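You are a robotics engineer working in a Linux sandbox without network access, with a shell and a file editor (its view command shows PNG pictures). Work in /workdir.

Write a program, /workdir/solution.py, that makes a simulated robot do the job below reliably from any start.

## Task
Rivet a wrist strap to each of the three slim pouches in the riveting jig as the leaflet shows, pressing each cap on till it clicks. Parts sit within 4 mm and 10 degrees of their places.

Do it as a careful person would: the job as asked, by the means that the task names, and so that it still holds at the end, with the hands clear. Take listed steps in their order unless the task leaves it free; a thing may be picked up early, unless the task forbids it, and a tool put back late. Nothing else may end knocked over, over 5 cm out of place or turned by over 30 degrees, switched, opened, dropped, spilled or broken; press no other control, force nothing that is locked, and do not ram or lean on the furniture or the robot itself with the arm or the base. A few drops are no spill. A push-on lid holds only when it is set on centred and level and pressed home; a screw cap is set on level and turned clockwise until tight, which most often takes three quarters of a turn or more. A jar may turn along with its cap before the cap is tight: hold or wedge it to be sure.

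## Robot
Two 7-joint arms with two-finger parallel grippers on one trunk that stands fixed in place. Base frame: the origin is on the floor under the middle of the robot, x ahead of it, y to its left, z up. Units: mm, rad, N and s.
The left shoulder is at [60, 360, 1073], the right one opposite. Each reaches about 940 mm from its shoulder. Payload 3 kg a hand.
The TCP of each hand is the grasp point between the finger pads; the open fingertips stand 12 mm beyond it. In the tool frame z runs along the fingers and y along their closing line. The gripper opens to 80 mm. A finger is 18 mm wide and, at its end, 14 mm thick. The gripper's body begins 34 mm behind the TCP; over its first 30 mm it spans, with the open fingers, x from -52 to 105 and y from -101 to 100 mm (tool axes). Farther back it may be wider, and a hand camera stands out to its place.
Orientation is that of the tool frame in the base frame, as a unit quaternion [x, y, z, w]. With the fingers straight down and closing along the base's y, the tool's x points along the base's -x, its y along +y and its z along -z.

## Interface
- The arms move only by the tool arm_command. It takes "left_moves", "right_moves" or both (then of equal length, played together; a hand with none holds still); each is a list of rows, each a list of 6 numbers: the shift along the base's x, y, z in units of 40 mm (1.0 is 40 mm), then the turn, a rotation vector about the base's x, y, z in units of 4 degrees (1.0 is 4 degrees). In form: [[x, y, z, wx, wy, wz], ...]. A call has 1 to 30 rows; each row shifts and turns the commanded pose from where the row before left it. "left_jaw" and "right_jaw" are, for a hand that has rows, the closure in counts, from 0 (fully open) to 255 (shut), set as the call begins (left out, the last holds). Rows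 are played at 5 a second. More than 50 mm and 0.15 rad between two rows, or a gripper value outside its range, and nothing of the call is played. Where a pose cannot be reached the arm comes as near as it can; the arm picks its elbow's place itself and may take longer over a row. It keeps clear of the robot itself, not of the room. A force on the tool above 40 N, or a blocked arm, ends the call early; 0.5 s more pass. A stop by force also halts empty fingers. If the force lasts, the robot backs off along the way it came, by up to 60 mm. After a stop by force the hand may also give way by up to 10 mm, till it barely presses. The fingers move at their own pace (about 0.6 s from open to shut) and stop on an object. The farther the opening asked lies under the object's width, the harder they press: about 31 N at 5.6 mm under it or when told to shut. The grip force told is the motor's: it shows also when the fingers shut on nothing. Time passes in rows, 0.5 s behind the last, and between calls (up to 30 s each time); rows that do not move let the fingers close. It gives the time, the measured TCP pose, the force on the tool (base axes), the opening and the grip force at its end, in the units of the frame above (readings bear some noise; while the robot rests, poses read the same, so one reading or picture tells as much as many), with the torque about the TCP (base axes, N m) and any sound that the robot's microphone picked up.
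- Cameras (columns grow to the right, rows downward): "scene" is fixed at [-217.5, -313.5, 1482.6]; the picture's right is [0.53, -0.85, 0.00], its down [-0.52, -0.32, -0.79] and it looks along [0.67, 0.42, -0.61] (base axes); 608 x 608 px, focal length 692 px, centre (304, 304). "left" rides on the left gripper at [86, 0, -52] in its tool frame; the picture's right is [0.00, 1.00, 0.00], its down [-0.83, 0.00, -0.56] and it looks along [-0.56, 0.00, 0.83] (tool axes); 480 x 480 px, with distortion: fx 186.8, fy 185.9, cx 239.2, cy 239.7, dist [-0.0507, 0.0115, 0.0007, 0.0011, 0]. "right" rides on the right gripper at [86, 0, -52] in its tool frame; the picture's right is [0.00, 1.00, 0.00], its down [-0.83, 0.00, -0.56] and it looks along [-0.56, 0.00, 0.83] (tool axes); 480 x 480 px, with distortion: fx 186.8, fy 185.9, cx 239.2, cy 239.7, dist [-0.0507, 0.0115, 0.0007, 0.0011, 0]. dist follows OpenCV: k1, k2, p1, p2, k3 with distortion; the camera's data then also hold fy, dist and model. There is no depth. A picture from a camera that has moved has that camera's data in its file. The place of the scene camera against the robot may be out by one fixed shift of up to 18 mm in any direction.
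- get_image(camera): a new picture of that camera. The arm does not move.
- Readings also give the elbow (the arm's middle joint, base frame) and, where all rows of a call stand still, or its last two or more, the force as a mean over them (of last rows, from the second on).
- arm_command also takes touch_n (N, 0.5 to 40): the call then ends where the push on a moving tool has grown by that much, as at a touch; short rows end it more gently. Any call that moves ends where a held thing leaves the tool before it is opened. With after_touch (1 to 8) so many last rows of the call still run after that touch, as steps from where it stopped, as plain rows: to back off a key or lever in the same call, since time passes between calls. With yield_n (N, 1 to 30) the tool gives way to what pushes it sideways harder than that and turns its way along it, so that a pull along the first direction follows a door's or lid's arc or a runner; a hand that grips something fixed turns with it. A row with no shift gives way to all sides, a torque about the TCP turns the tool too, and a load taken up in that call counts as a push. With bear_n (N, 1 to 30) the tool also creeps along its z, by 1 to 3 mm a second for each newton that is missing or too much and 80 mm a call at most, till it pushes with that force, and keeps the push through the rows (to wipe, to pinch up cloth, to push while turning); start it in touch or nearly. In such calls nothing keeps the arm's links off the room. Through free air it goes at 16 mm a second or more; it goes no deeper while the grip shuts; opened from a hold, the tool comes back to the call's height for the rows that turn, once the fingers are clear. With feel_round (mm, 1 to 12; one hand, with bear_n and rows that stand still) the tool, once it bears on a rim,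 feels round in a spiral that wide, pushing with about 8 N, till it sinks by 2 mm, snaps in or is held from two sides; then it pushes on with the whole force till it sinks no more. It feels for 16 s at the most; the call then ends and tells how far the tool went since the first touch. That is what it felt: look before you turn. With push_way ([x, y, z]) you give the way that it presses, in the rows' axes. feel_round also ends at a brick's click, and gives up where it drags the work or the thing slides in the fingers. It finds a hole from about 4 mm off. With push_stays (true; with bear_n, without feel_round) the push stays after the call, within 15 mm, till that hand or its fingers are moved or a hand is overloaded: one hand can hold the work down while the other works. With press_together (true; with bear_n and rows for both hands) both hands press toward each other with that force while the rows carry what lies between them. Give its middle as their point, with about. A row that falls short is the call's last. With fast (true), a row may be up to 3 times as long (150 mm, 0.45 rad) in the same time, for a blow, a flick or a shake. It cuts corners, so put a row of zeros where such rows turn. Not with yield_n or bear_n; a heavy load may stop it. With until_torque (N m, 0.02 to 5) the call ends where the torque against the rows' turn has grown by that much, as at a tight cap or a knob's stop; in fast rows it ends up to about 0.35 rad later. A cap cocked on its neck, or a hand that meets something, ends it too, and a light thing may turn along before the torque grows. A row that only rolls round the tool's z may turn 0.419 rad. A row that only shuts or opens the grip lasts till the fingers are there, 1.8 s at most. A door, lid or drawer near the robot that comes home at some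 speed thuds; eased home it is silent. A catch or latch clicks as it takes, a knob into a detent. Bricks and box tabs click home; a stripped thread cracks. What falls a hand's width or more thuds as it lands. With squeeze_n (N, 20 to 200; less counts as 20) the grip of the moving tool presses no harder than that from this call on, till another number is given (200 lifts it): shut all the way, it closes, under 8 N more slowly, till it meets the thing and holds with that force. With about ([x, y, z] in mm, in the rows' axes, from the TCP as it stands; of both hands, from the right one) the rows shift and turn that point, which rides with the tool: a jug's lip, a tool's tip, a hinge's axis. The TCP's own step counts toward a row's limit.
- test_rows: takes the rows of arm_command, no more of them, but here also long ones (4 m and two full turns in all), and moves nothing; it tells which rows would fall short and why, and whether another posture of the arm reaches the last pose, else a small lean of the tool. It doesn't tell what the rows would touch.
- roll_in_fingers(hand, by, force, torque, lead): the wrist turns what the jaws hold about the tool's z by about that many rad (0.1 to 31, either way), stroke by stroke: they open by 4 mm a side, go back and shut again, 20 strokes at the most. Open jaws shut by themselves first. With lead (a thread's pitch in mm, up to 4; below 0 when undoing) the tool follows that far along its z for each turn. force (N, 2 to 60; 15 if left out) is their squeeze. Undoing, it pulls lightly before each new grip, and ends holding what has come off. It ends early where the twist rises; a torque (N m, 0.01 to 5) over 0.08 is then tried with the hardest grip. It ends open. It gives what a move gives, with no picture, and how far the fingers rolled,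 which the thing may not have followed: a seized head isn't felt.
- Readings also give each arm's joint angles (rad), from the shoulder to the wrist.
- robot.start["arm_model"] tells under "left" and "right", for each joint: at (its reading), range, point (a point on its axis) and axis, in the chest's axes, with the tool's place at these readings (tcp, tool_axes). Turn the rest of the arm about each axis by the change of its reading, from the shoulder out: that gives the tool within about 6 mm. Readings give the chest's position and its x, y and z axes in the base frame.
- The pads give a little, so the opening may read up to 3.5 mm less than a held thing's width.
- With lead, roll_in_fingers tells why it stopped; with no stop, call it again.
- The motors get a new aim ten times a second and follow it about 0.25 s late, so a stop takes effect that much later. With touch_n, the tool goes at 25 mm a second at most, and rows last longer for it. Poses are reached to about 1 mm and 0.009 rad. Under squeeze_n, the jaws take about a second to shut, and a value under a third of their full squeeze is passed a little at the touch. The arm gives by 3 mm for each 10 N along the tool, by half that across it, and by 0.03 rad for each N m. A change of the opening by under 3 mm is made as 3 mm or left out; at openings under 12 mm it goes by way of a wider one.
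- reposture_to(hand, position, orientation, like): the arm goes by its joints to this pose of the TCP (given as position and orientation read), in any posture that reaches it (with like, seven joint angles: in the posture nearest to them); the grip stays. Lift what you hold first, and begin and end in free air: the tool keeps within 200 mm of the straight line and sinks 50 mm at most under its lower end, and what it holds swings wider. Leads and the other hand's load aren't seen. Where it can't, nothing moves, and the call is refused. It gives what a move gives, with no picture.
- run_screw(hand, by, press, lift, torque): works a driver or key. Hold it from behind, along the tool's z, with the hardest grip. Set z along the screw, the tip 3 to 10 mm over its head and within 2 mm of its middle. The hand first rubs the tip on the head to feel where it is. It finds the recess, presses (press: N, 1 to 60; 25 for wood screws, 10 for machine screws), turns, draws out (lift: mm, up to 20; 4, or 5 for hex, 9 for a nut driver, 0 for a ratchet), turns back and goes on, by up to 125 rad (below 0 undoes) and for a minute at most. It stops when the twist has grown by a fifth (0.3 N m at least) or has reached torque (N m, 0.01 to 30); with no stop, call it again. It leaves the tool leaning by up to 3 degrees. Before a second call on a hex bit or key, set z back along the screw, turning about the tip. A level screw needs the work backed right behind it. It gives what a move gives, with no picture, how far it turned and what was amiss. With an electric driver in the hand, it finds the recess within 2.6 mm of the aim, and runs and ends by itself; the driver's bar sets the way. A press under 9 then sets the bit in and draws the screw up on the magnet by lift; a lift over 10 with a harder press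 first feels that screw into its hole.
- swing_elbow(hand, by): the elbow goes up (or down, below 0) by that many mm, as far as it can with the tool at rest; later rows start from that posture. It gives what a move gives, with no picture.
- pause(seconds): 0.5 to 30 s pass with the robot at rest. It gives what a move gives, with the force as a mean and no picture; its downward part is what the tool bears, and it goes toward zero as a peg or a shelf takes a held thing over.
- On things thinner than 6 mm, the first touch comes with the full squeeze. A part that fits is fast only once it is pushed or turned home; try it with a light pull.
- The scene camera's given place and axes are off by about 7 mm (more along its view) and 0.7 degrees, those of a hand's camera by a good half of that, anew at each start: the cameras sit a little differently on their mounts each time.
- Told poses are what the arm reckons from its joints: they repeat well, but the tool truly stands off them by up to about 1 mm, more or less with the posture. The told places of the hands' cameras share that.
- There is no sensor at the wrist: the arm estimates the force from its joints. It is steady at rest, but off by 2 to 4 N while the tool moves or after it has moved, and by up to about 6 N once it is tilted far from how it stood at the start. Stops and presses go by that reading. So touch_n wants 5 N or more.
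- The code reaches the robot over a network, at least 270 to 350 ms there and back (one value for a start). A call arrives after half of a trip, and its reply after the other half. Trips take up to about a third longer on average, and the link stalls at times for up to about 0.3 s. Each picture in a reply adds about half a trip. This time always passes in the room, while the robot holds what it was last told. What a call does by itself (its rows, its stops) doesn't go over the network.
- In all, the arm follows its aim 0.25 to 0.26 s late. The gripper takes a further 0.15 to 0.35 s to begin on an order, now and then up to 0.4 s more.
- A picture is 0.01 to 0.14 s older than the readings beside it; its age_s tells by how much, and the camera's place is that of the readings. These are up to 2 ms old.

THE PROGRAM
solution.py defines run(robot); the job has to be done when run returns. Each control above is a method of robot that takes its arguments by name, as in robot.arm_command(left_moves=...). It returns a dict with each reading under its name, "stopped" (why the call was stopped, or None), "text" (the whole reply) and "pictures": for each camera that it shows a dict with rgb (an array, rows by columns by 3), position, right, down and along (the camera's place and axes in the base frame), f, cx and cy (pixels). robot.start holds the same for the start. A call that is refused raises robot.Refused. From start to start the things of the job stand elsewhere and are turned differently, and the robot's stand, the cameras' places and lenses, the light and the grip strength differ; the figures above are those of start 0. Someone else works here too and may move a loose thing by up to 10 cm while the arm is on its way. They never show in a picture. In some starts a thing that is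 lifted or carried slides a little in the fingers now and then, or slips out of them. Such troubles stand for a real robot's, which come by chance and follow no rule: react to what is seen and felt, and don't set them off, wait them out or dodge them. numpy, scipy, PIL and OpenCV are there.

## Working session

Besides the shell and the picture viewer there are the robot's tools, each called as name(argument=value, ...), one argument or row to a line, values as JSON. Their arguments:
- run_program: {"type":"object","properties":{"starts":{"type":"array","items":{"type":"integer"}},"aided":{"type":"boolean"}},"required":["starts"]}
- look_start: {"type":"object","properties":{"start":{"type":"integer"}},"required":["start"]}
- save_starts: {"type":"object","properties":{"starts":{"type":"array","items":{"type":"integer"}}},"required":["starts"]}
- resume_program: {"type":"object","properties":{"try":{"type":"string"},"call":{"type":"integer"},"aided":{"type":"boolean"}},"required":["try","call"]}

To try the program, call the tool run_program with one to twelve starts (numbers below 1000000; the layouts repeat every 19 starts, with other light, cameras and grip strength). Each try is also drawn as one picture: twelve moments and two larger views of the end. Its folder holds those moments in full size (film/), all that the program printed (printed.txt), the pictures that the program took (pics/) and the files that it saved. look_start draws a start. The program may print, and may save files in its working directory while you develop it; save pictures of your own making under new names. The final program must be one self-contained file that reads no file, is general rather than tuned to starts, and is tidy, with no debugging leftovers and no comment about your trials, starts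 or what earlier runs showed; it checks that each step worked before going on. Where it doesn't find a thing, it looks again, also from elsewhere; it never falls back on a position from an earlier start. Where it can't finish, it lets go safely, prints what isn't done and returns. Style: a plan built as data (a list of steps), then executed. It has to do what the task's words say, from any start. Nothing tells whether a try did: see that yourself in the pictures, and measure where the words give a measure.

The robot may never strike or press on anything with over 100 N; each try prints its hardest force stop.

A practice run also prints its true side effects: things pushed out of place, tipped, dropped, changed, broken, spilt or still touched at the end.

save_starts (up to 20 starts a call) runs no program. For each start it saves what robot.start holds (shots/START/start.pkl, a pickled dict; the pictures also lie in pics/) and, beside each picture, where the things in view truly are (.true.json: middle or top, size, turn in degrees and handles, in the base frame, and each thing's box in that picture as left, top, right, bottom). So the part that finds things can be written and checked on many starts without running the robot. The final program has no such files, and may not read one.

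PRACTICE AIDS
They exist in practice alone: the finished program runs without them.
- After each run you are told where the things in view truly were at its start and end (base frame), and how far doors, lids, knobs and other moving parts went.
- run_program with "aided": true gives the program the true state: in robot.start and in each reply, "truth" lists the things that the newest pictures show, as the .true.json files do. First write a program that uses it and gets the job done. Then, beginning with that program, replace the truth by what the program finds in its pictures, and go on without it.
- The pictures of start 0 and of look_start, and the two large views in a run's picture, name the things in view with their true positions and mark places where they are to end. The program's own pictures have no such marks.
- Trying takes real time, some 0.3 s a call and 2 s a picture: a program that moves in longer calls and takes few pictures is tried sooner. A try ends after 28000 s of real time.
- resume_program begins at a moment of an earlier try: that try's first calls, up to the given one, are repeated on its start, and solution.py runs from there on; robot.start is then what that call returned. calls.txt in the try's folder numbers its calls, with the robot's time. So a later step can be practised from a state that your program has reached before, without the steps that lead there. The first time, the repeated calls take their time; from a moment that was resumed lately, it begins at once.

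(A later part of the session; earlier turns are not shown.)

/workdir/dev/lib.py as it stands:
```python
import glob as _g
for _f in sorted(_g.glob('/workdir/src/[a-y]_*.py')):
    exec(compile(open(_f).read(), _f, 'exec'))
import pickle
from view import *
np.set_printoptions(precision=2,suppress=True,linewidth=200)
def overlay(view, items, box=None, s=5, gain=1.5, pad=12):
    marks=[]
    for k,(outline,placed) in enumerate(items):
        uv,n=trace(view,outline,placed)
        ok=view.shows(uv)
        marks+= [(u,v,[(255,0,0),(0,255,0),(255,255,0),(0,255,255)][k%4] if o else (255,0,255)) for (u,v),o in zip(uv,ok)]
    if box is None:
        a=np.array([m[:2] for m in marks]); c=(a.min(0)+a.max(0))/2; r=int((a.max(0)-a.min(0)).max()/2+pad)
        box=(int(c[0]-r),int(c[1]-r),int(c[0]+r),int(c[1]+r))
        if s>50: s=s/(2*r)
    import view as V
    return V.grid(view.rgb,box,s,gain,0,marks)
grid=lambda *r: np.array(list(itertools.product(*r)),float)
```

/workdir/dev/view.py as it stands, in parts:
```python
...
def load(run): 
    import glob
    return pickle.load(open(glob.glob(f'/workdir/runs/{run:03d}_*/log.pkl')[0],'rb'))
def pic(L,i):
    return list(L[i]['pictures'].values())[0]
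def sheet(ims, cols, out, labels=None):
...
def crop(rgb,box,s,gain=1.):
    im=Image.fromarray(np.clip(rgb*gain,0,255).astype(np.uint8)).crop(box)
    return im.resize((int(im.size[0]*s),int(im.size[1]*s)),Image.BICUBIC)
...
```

View /workdir/tmp/a.png

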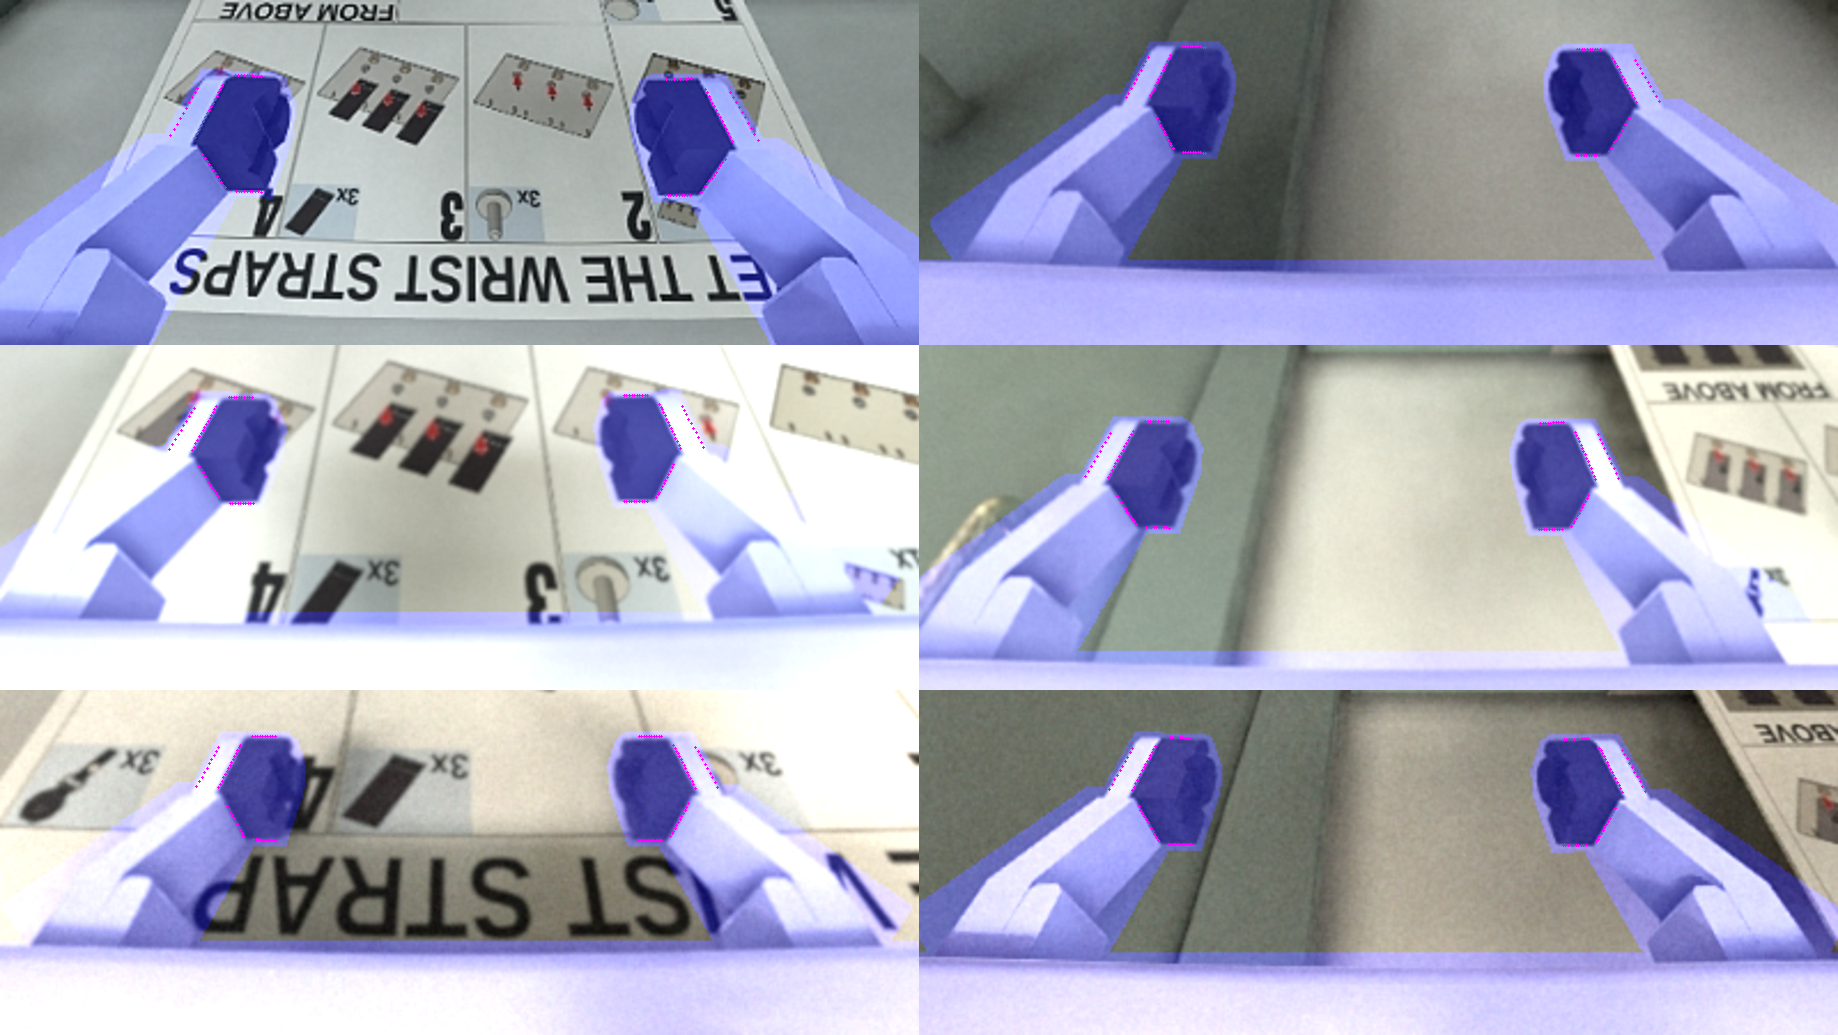

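```bash
cd /workdir/dev; cat e2.py e4.py | head -120; python - <<'E'
from lib import *
L=load(4)
for i,e in enumerate(L):
    if e.get('pictures') and i>0: print(i,e['tag'],e['left_position'],e['left_orientation'],e['left_gripper_width'])
print([ (t['name'],t['centre'],t['size'],t.get('yaw'),t.get('tilt')) for t in L[0]['truth']])
sheet([crop(pic(L,i)['rgb'],(0,0,480,480),1.3,1.2) for i in (2,4,6,8,10,12)],3,'a.png',[2,4,6,8,10,12])
E
```

```text
def run(robot):
    x = X(robot)
    def look(h, p, R, tag, **k):
        x.go(h, p, R, tag=tag, **k); x.pic(h, tag)
    def at(h, c, yaw, tilt, tag, roll=0):
        R = orient(yaw, tilt) @ Rot.from_euler('x', roll, degrees=True).as_matrix()
        look(h, np.array(c) - R @ np.array([86, 0, -52.]), R, tag)
    try:
        for c, yaw, tilt, roll in [((380,262,950),0,0,0),((380,200,900),0,0,0),((380,330,900),0,0,0),((420,262,870),0,0,0),((340,262,860),0,0,0),
                             ((420,262,900),0,15,0),((400,262,900),0,-20,0),((400,262,900),0,0,20),((400,262,900),0,0,-20),
                             ((420,200,880),45,0,0),((430,190,880),90,0,0),((480,230,900),140,0,0),((420,330,880),-45,0,0),((430,350,880),-90,0,0)]:
            at('left', c, yaw, tilt, 'jig', roll)
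        x.go('left', [400, 262, 880], orient(0))
        for j in (0, 64, 128, 192, 235, 255):
            look('left', [400, 262, 800], orient(0), 'jaw', jaw=j, still=5)
        for k in range(8):
            x.cmd('zero', left_moves=[[0.]*6])
        for k in range(8):
            x.cmd('tiny', left_moves=[[0.005,0,0,0,0,0]])
        for k in range(8):
            x.cmd('down', left_moves=[[0,0,-0.05,0,0,0]]*2+[[0.]*6])
        for p in ([450,262],[450,170],[450,350],[330,262]):
            x.go('left', p+[790], orient(0)); x.go('left', p+[768], orient(0))
            L=x.go('left', p+[745], orient(0), tag='touch', step=1., touch_n=6, still=0)
            print(L['text'].split('\n')[0], L['stopped'])
            L=x.r.pause(seconds=0.6); x.last=L; print(L['left_position'], L['left_force'])
            x.go('left', p+[800], orient(0))
        x.go('left', [400, 130, 860], orient(0), jaw=100)
        x.pic('scene')
        look('right', [400,-100,900], orient(0), 'r')
        look('right', [400,-110,850], orient(90,-30), 'side')
        look('right', [400,-110,830], orient(90,-50), 'side')
        x.go('left', [400, 130, 860], orient(90), jaw=0)
        x.pic('right','side'); x.pic('scene')
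    finally:
        x.save()
def run(robot):
    x = X(robot)
    def at(h, c, yaw, tilt, tag):
        R = orient(yaw, tilt)
        x.go(h, np.array(c) - R @ np.array([86, 0, -52.]), R, tag=tag); x.pic(h, tag)
    try:
        x.go('right', [450, -330, 1000], orient(0))
        x.go('left', [450, 450, 950], orient(0))
        at('left', (390, 470, 845), 0, 0, 'pouch')
        at('left', (330, 470, 845), 0, 0, 'pouch')
        at('left', (450, 487, 900), 0, 0, 'pouch')
        at('left', (400, 560, 845), -90, 0, 'pouch')
        at('left', (490, 560, 845), -90, 0, 'pouch')
        x.go('left', [400, 100, 900], orient(0))
        at('left', (370, 10, 842), 0, 0, 'tab')
        at('left', (320, 10, 842), 0, 0, 'tab')
        at('left', (280, 10, 842), 0, 0, 'tab')
        at('left', (400, -37, 950), 0, 0, 'board')
        at('left', (480, -40, 842), 0, 0, 'cap')
        at('left', (400, -40, 842), 0, 0, 'cap')
        at('left', (480, 40, 842), -90, 0, 'cap')
        at('left', (350, 90, 842), -90, 0, 'tab')
        at('left', (592, -60, 822), -90, 0, 'post')
        at('left', (520, -124, 822), 0, 0, 'post')
        at('left', (500, -124, 800), 0, -15, 'post')
        at('left', (570, -124, 822), 0, 0, 'post')
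    finally:
        x.save()
2 jig [465.8, 261.9, 897.4] [0.0, 1.0, 0.0, 0.0] 80.1
4 jig [466.2, 199.6, 848.5] [0.0, 1.0, 0.0, 0.0] 80.1
6 jig [466.0, 330.0, 848.5] [0.0, 1.0, -0.001, 0.0] 80.1
8 jig [505.9, 262.4, 817.5] [0.0, 1.0, 0.0, -0.001] 80.1
10 jig [426.4, 262.6, 808.1] [-0.001, 1.0, 0.0, 0.001] 80.1
12 jig [489.4, 261.6, 827.5] [0.002, 0.991, -0.001, -0.13] 80.1
14 jig [498.8, 261.6, 880.6] [-0.003, 0.985, 0.001, 0.174] 80.1
16 jig [486.0, 244.9, 850.7] [0.002, 0.985, -0.174, 0.002] 80.1
18 jig [486.0, 279.1, 851.2] [-0.003, 0.985, 0.174, -0.004] 80.1
20 jig [481.0, 261.0, 827.6] [-0.383, 0.924, 0.0, 0.003] 80.1
22 jig [429.9, 275.5, 828.5] [-0.705, 0.71, -0.001, -0.004] 80.1
24 jig [413.5, 285.4, 847.8] [0.94, -0.34, -0.002, -0.001] 80.1
26 jig [422.1, 283.7, 845.6] [0.984, -0.176, 0.0, 0.0] 80.1
28 jig [422.9, 282.7, 845.5] [0.984, -0.176, -0.001, 0.0] 80.1
31 jaw [399.9, 261.9, 800.0] [0.003, 1.0, 0.001, 0.001] 80.1
33 jaw [400.0, 261.9, 800.0] [-0.002, 1.0, 0.001, 0.001] 60.1
35 jaw [400.0, 262.0, 800.0] [-0.002, 1.0, -0.002, -0.004] 40.0
37 jaw [400.0, 261.9, 800.0] [0.003, 1.0, 0.001, 0.001] 20.0
39 jaw [399.9, 261.9, 800.0] [-0.002, 1.0, 0.001, 0.001] 6.0
41 jaw [400.5, 262.5, 799.9] [-0.002, 1.0, 0.001, 0.001] 0.0
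83  [400.1, 130.6, 860.4] [-0.003, 1.0, -0.001, 0.002] 48.4
85 r [399.9, 130.7, 860.3] [-0.003, 1.0, -0.002, 0.002] 48.4
87 side [399.8, 130.5, 860.4] [-0.003, 1.0, -0.002, 0.002] 48.4
89 side [399.6, 130.9, 860.4] [-0.003, 1.0, -0.002, 0.002] 48.4
91 side [399.9, 129.2, 860.5] [-0.706, 0.708, 0.0, -0.005] 80.1
92  [399.9, 129.2, 860.5] [-0.706, 0.708, 0.0, -0.005] 80.1Traceback (most recent call last):
  File "<stdin>", line 5, in <module>
KeyError: 'size'
```

View /workdir/tmp/a.png

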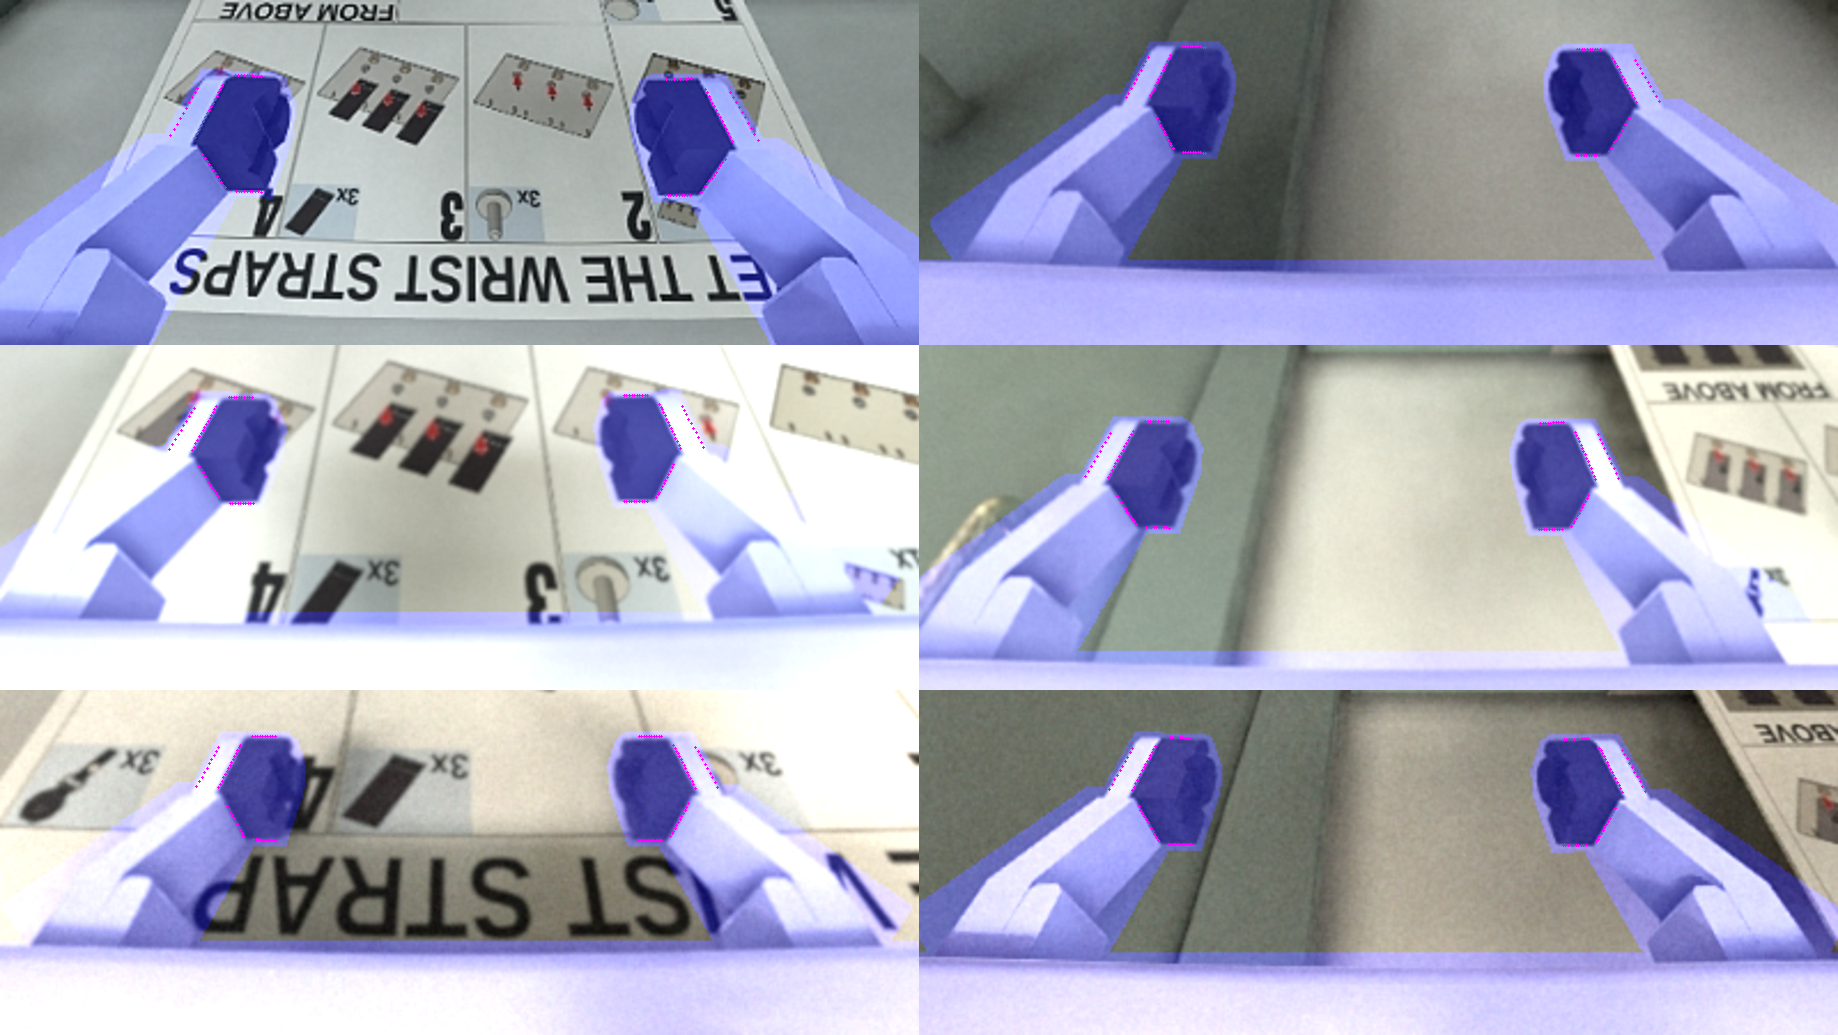

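```bash
cd /workdir/dev; python - <<'E'
from lib import *
L=load(4)
for t in L[0]['truth']: print(t)
sheet([crop(pic(L,i)['rgb'],(0,0,480,480),1.3,1.2) for i in (2,4,8,10,12,22)],3,'a.png',[2,4,8,10,12,22])
E
```

```text
{'name': 'rivet post', 'centre': [289.0, 116.0, 747.0], 'size': [12.0, 12.0, 15.0], 'yaw': -100.0, 'tilt': 0, 'foot_top_z': [740.0, 755.0]}
{'name': 'slim pouch', 'centre': [453.0, 487.0, 751.0], 'size': [151.0, 56.0, 22.0], 'yaw': -175.0, 'tilt': 0, 'foot_top_z': [740.0, 762.0]}
{'name': 'short strap tab', 'centre': [346.0, 9.0, 763.0], 'size': [67.0, 22.0, 5.0], 'yaw': -176.0, 'tilt': 0, 'foot_top_z': [761.0, 766.0]}
{'name': 'rivet post', 'centre': [592.0, -124.0, 747.0], 'size': [12.0, 12.0, 15.0], 'yaw': 124.0, 'tilt': 0, 'foot_top_z': [740.0, 755.0]}
{'name': 'slim pouch', 'centre': [522.0, 589.0, 751.0], 'size': [151.0, 56.0, 22.0], 'yaw': 176.0, 'tilt': 0, 'foot_top_z': [740.0, 762.0]}
{'name': 'short strap tab', 'centre': [350.0, -41.0, 763.0], 'size': [67.0, 22.0, 5.0], 'yaw': -176.0, 'tilt': 0, 'foot_top_z': [761.0, 766.0]}
{'name': 'rivet post', 'centre': [498.0, -48.0, 756.0], 'size': [12.0, 12.0, 15.0], 'yaw': -77.0, 'tilt': 0, 'foot_top_z': [749.0, 764.0]}
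{'name': 'slim pouch', 'centre': [391.0, 734.0, 751.0], 'size': [151.0, 56.0, 22.0], 'yaw': 57.0, 'tilt': 0, 'foot_top_z': [740.0, 762.0]}
{'name': 'short strap tab', 'centre': [353.0, -91.0, 763.0], 'size': [67.0, 22.0, 5.0], 'yaw': -176.0, 'tilt': 0, 'foot_top_z': [761.0, 766.0]}
{'name': 'rivet cap', 'centre': [465.0, 17.0, 763.0], 'size': [13.0, 13.0, 7.0], 'yaw': -86.0, 'tilt': 0, 'foot_top_z': [759.0, 766.0]}
{'name': 'rivet cap', 'centre': [468.0, -33.0, 763.0], 'size': [13.0, 13.0, 7.0], 'yaw': -86.0, 'tilt': 0, 'foot_top_z': [759.0, 766.0]}
{'name': 'rivet cap', 'centre': [471.0, -83.0, 763.0], 'size': [13.0, 13.0, 7.0], 'yaw': -86.0, 'tilt': 0, 'foot_top_z': [759.0, 766.0]}
{'name': 'strap leaflet', 'centre': [634.0, 265.0, 888.0], 'size': [420.0, 115.0, 296.0], 'yaw': -90.0, 'tilt': 0, 'foot_top_z': [740.0, 1036.0]}
{'name': 'riveting jig', 'centre': [465.0, 265.0, 754.0], 'size': [300.0, 210.0, 28.0], 'yaw': -90.0, 'tilt': 0, 'foot_top_z': [740.0, 768.0]}
{'name': 'rivet board', 'centre': [406.0, -37.0, 751.0], 'size': [170.0, 190.0, 22.0], 'yaw': -86.0, 'tilt': 0, 'foot_top_z': [740.0, 762.0]}
{'name': 'short wrist strap', 'centre': [264.0, -97.0, 750.0], 'corners': [[215.0, -92.0, 739.0], [216.0, -108.0, 739.0], [318.0, -96.0, 764.0], [317.0, -91.0, 764.0]], 'top_z': 764.0}
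```

View /workdir/tmp/a.png

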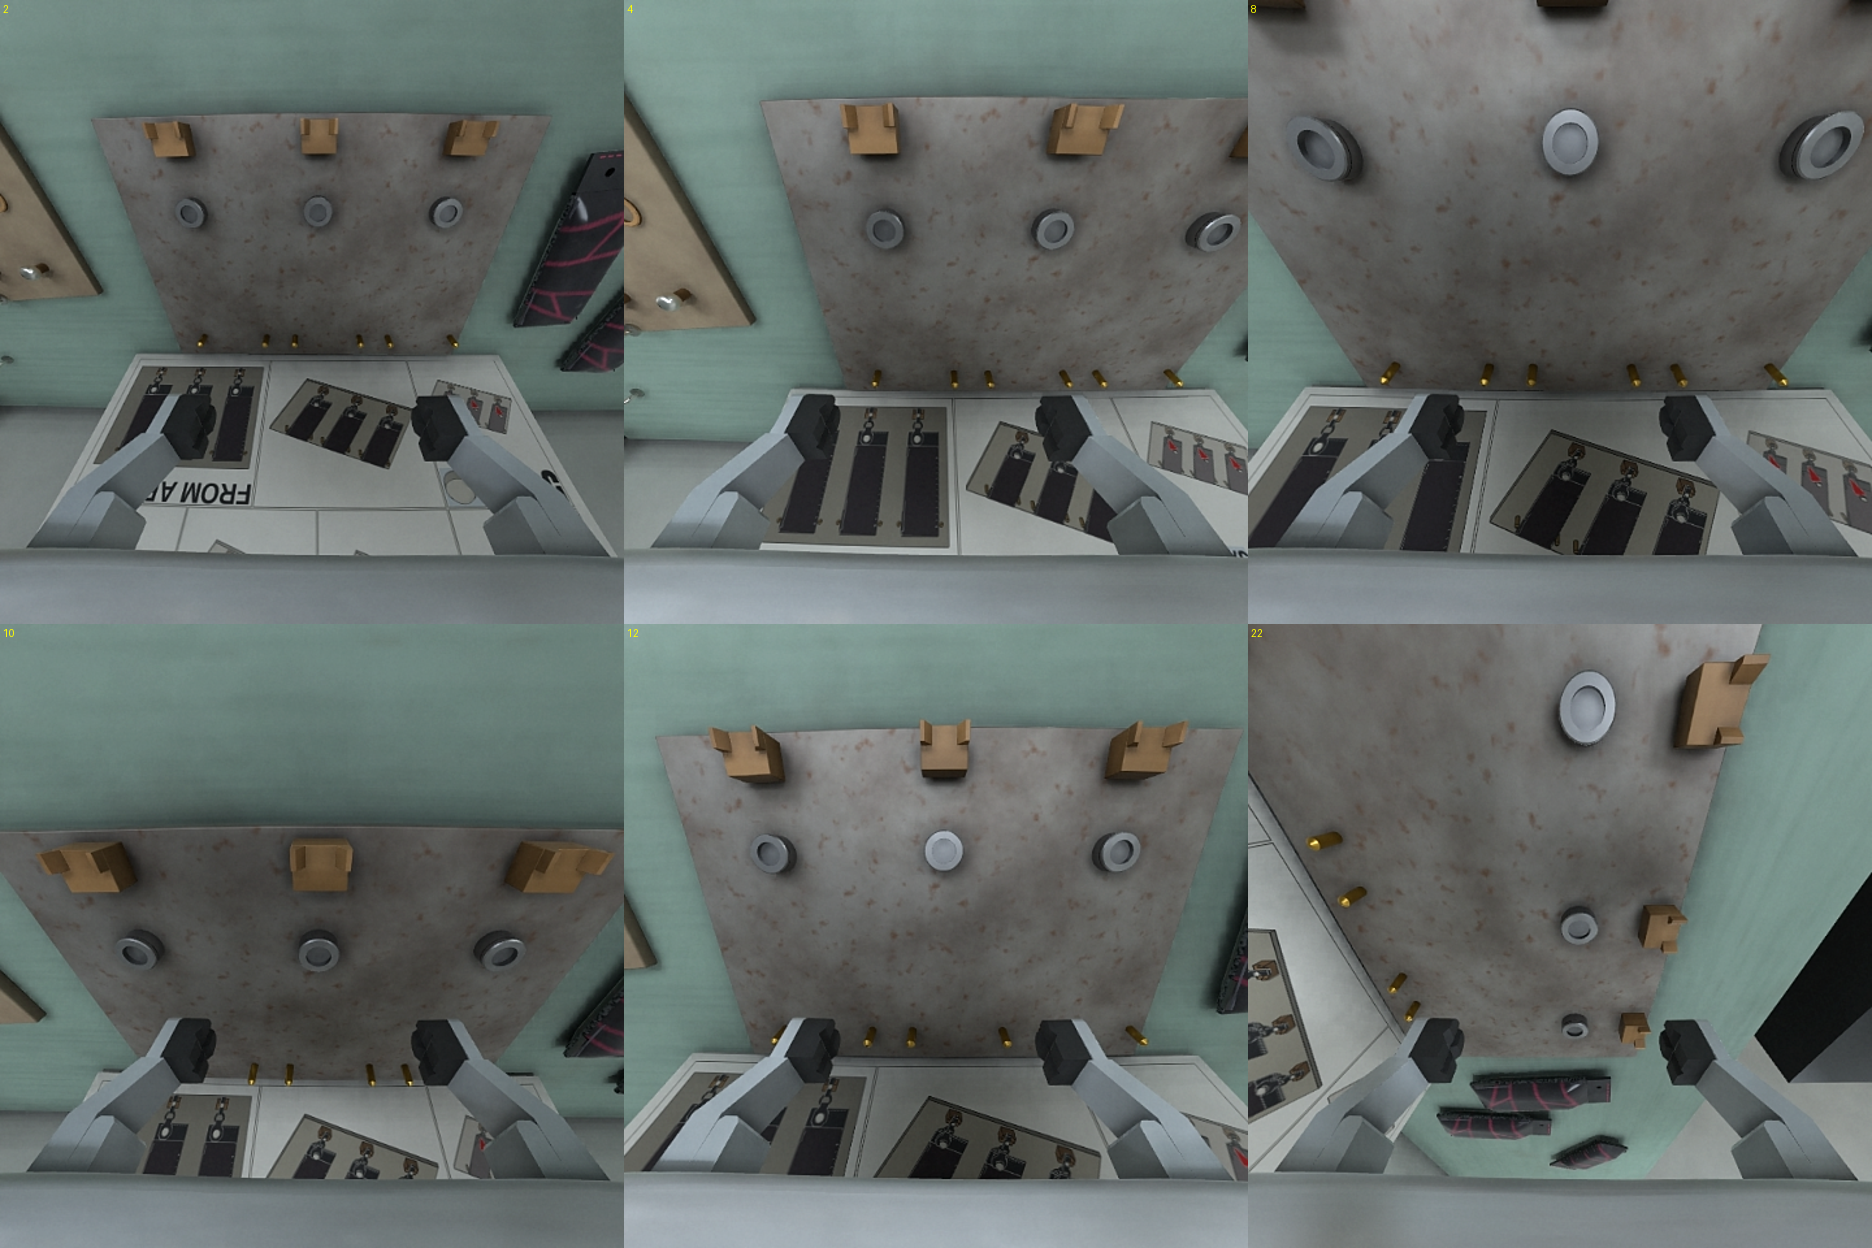

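View /workdir/start0/pics/000_scene.png

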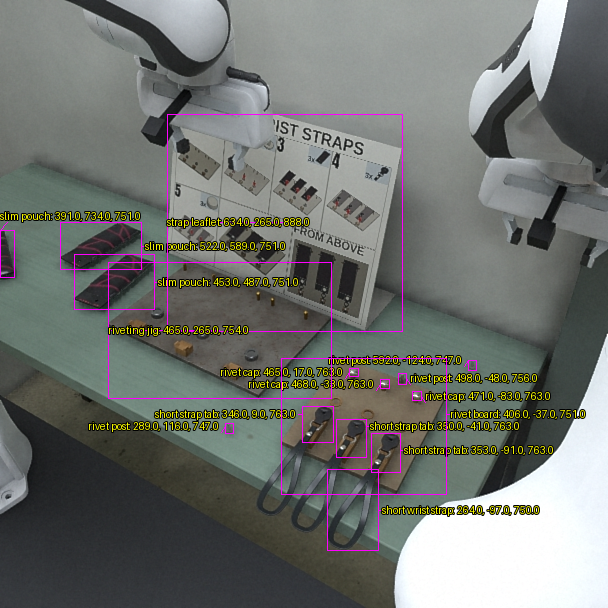

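```bash
cd /workdir/dev; python - <<'E'
from lib import *
import json
ims=[]
for s in range(19):
    e=pickle.load(open(f'../shots/{s}/start.pkl','rb'))
    ims.append(crop(e['pictures']['scene']['rgb'],(0,60,608,608),0.78,1.1))
    T=json.load(open(f'../shots/{s}/pics/000_scene.true.json'))
    if s==0: print(T if not isinstance(T,list) else T[0])
    print(s,e['left_position'],e['right_position'],e['pictures']['scene']['position'], e['chest position'])
sheet(ims[:12],4,'a.png',list(range(12)))
sheet(ims[12:],4,'b.png',list(range(12,19)))
E
```

```text
{'time_s': 0.0, 'things': [{'name': 'rivet post', 'centre': [289.0, 116.0, 747.0], 'size': [12.0, 12.0, 15.0], 'yaw': -100.0, 'tilt': 0, 'foot_top_z': [740.0, 755.0], 'box': [225, 423, 233, 433]}, {'name': 'slim pouch', 'centre': [453.0, 487.0, 751.0], 'size': [151.0, 56.0, 22.0], 'yaw': -175.0, 'tilt': 0, 'foot_top_z': [740.0, 762.0], 'box': [74, 254, 154, 309]}, {'name': 'short strap tab', 'centre': [346.0, 9.0, 763.0], 'size': [67.0, 22.0, 5.0], 'yaw': -176.0, 'tilt': 0, 'foot_top_z': [761.0, 766.0], 'box': [302, 406, 333, 442]}, {'name': 'rivet post', 'centre': [592.0, -124.0, 747.0], 'size': [12.0, 12.0, 15.0], 'yaw': 124.0, 'tilt': 0, 'foot_top_z': [740.0, 755.0], 'box': [468, 360, 476, 370]}, {'name': 'slim pouch', 'centre': [522.0, 589.0, 751.0], 'size': [151.0, 56.0, 22.0], 'yaw': 176.0, 'tilt': 0, 'foot_top_z': [740.0, 762.0], 'box': [60, 222, 141, 269]}, {'name': 'short strap tab', 'centre': [350.0, -41.0, 763.0], 'size': [67.0, 22.0, 5.0], 'yaw': -176.0, 'tilt': 0, 'foot_top_z': [761.0, 766.0], 'box': [336, 419, 366, 457]}, {'name': 'rivet post', 'centre': [498.0, -48.0, 756.0], 'size': [12.0, 12.0, 15.0], 'yaw': -77.0, 'tilt': 0, 'foot_top_z': [749.0, 764.0], 'box': [398, 373, 406, 384]}, {'name': 'slim pouch',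 'centre': [391.0, 734.0, 751.0], 'size': [151.0, 56.0, 22.0], 'yaw': 57.0, 'tilt': 0, 'foot_top_z': [740.0, 762.0], 'box': [0, 230, 14, 277]}, {'name': 'short strap tab', 'centre': [353.0, -91.0, 763.0], 'size': [67.0, 22.0, 5.0], 'yaw': -176.0, 'tilt': 0, 'foot_top_z': [761.0, 766.0], 'box': [371, 433, 400, 472]}, {'name': 'rivet cap', 'centre': [465.0, 17.0, 763.0], 'size': [13.0, 13.0, 7.0], 'yaw': -86.0, 'tilt': 0, 'foot_top_z': [759.0, 766.0], 'box': [349, 368, 358, 376]}, {'name': 'rivet cap', 'centre': [468.0, -33.0, 763.0], 'size': [13.0, 13.0, 7.0], 'yaw': -86.0, 'tilt': 0, 'foot_top_z': [759.0, 766.0], 'box': [380, 379, 389, 388]}, {'name': 'rivet cap', 'centre': [471.0, -83.0, 763.0], 'size': [13.0, 13.0, 7.0], 'yaw': -86.0, 'tilt': 0, 'foot_top_z': [759.0, 766.0], 'box': [412, 391, 421, 400]}, {'name': 'strap leaflet', 'centre': [634.0, 265.0, 888.0], 'size': [420.0, 115.0, 296.0], 'yaw': -90.0, 'tilt': 0, 'foot_top_z': [740.0, 1036.0], 'box': [167, 114, 402, 331]}, {'name': 'riveting jig', 'centre': [465.0, 265.0, 754.0], 'size': [300.0, 210.0, 28.0], 'yaw': -90.0, 'tilt': 0, 'foot_top_z': [740.0, 768.0], 'box': [108, 262, 331, 398]}, {'name': 'rivet board', 'centre': [406.0, -37.0, 751.0], 'size': [170.0, 190.0, 22.0], 'yaw': -86.0, 'tilt': 0, 'foot_top_z': [740.0, 762.0], 'box': [281, 358, 446, 494]}, {'name': 'short wrist strap', 'centre': [264.0, -97.0, 750.0], 'corners': [[215.0, -92.0, 739.0], [216.0, -108.0, 739.0], [318.0, -96.0, 764.0], [317.0, -91.0, 764.0]], 'top_z': 764.0, 'box': [327, 469, 378, 550]}]}
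0 [466.5, 262.1, 1049.9] [584.9, -190.0, 995.2] [-217.5 -313.5 1482.6] [0.1, -0.1, 1072.9]
1 [542.4, 172.2, 998.9] [445.1, -192.8, 1034.0] [ -31.8  811.2 1607.4] [0.1, 0.0, 1073.1]
2 [609.4, 0.7, 1015.4] [463.2, -387.8, 1013.0] [  10.7 -628.5 1378.3] [0.3, 0.1, 1072.9]
3 [406.0, 59.9, 1049.5] [561.1, -365.4, 1049.4] [ -96.8  774.  1558.9] [-0.0, -0.1, 1073.0]
4 [407.9, 47.9, 1074.6] [403.9, -425.3, 1057.2] [ 145.  -838.  1091.1] [-0.1, -0.1, 1073.1]
5 [562.5, 99.2, 1059.2] [543.2, -341.0, 1057.8] [  34.1 -733.3 1176.9] [0.2, 0.2, 1072.9]
6 [535.2, 146.0, 1021.1] [587.4, -353.0, 991.1] [ 179.  -626.6 1414.6] [0.1, 0.1, 1073.2]
7 [478.5, 79.5, 986.6] [539.2, -417.3, 989.5] [ 205.2 -819.4 1090.9] [-0.1, 0.1, 1072.9]
8 [635.1, 161.4, 1071.6] [601.5, -303.3, 1003.4] [ 117.8  915.4 1515.5] [-0.1, -0.1, 1073.1]
9 [630.2, 186.1, 997.0] [543.8, -252.1, 1000.1] [  63.3  849.6 1367.6] [-0.0, 0.0, 1073.1]
10 [499.8, 127.2, 1005.1] [602.0, -277.7, 1041.7] [ -11.5  789.8 1458. ] [0.0, 0.0, 1073.2]
11 [479.1, 76.6, 998.0] [564.7, -273.9, 1015.4] [ 176.1 -670.2 1056.3] [0.1, 0.0, 1073.0]
12 [581.6, 214.8, 1007.1] [472.1, -261.1, 1043.2] [  50.6 -584.7 1259.6] [-0.1, -0.0, 1073.1]
13 [477.9, 83.9, 1071.8] [426.9, -327.6, 1071.8] [  13.7 -657.6 1426. ] [-0.1, 0.1, 1073.0]
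14 [480.8, 64.9, 980.4] [569.0, -402.8, 1050.4] [ -88.5  837.2 1386.1] [0.2, 0.0, 1073.0]
15 [536.1, 238.9, 1046.6] [503.4, -245.6, 1075.5] [ -31.9  669.9 1502.4] [0.0, 0.1, 1072.9]
16 [563.5, 219.1, 1036.3] [573.2, -342.7, 991.6] [  -4.  -221.  1707.2] [0.0, -0.1, 1073.0]
17 [563.3, 235.2, 1082.3] [543.4, -286.0, 1044.3] [ 149.   797.1 1549.3] [0.1, -0.0, 1072.7]
18 [552.4, 245.8, 999.5] [525.5, -208.6, 1052.4] [ 140.   913.8 1594.1] [0.1, 0.1, 1073.2]
```

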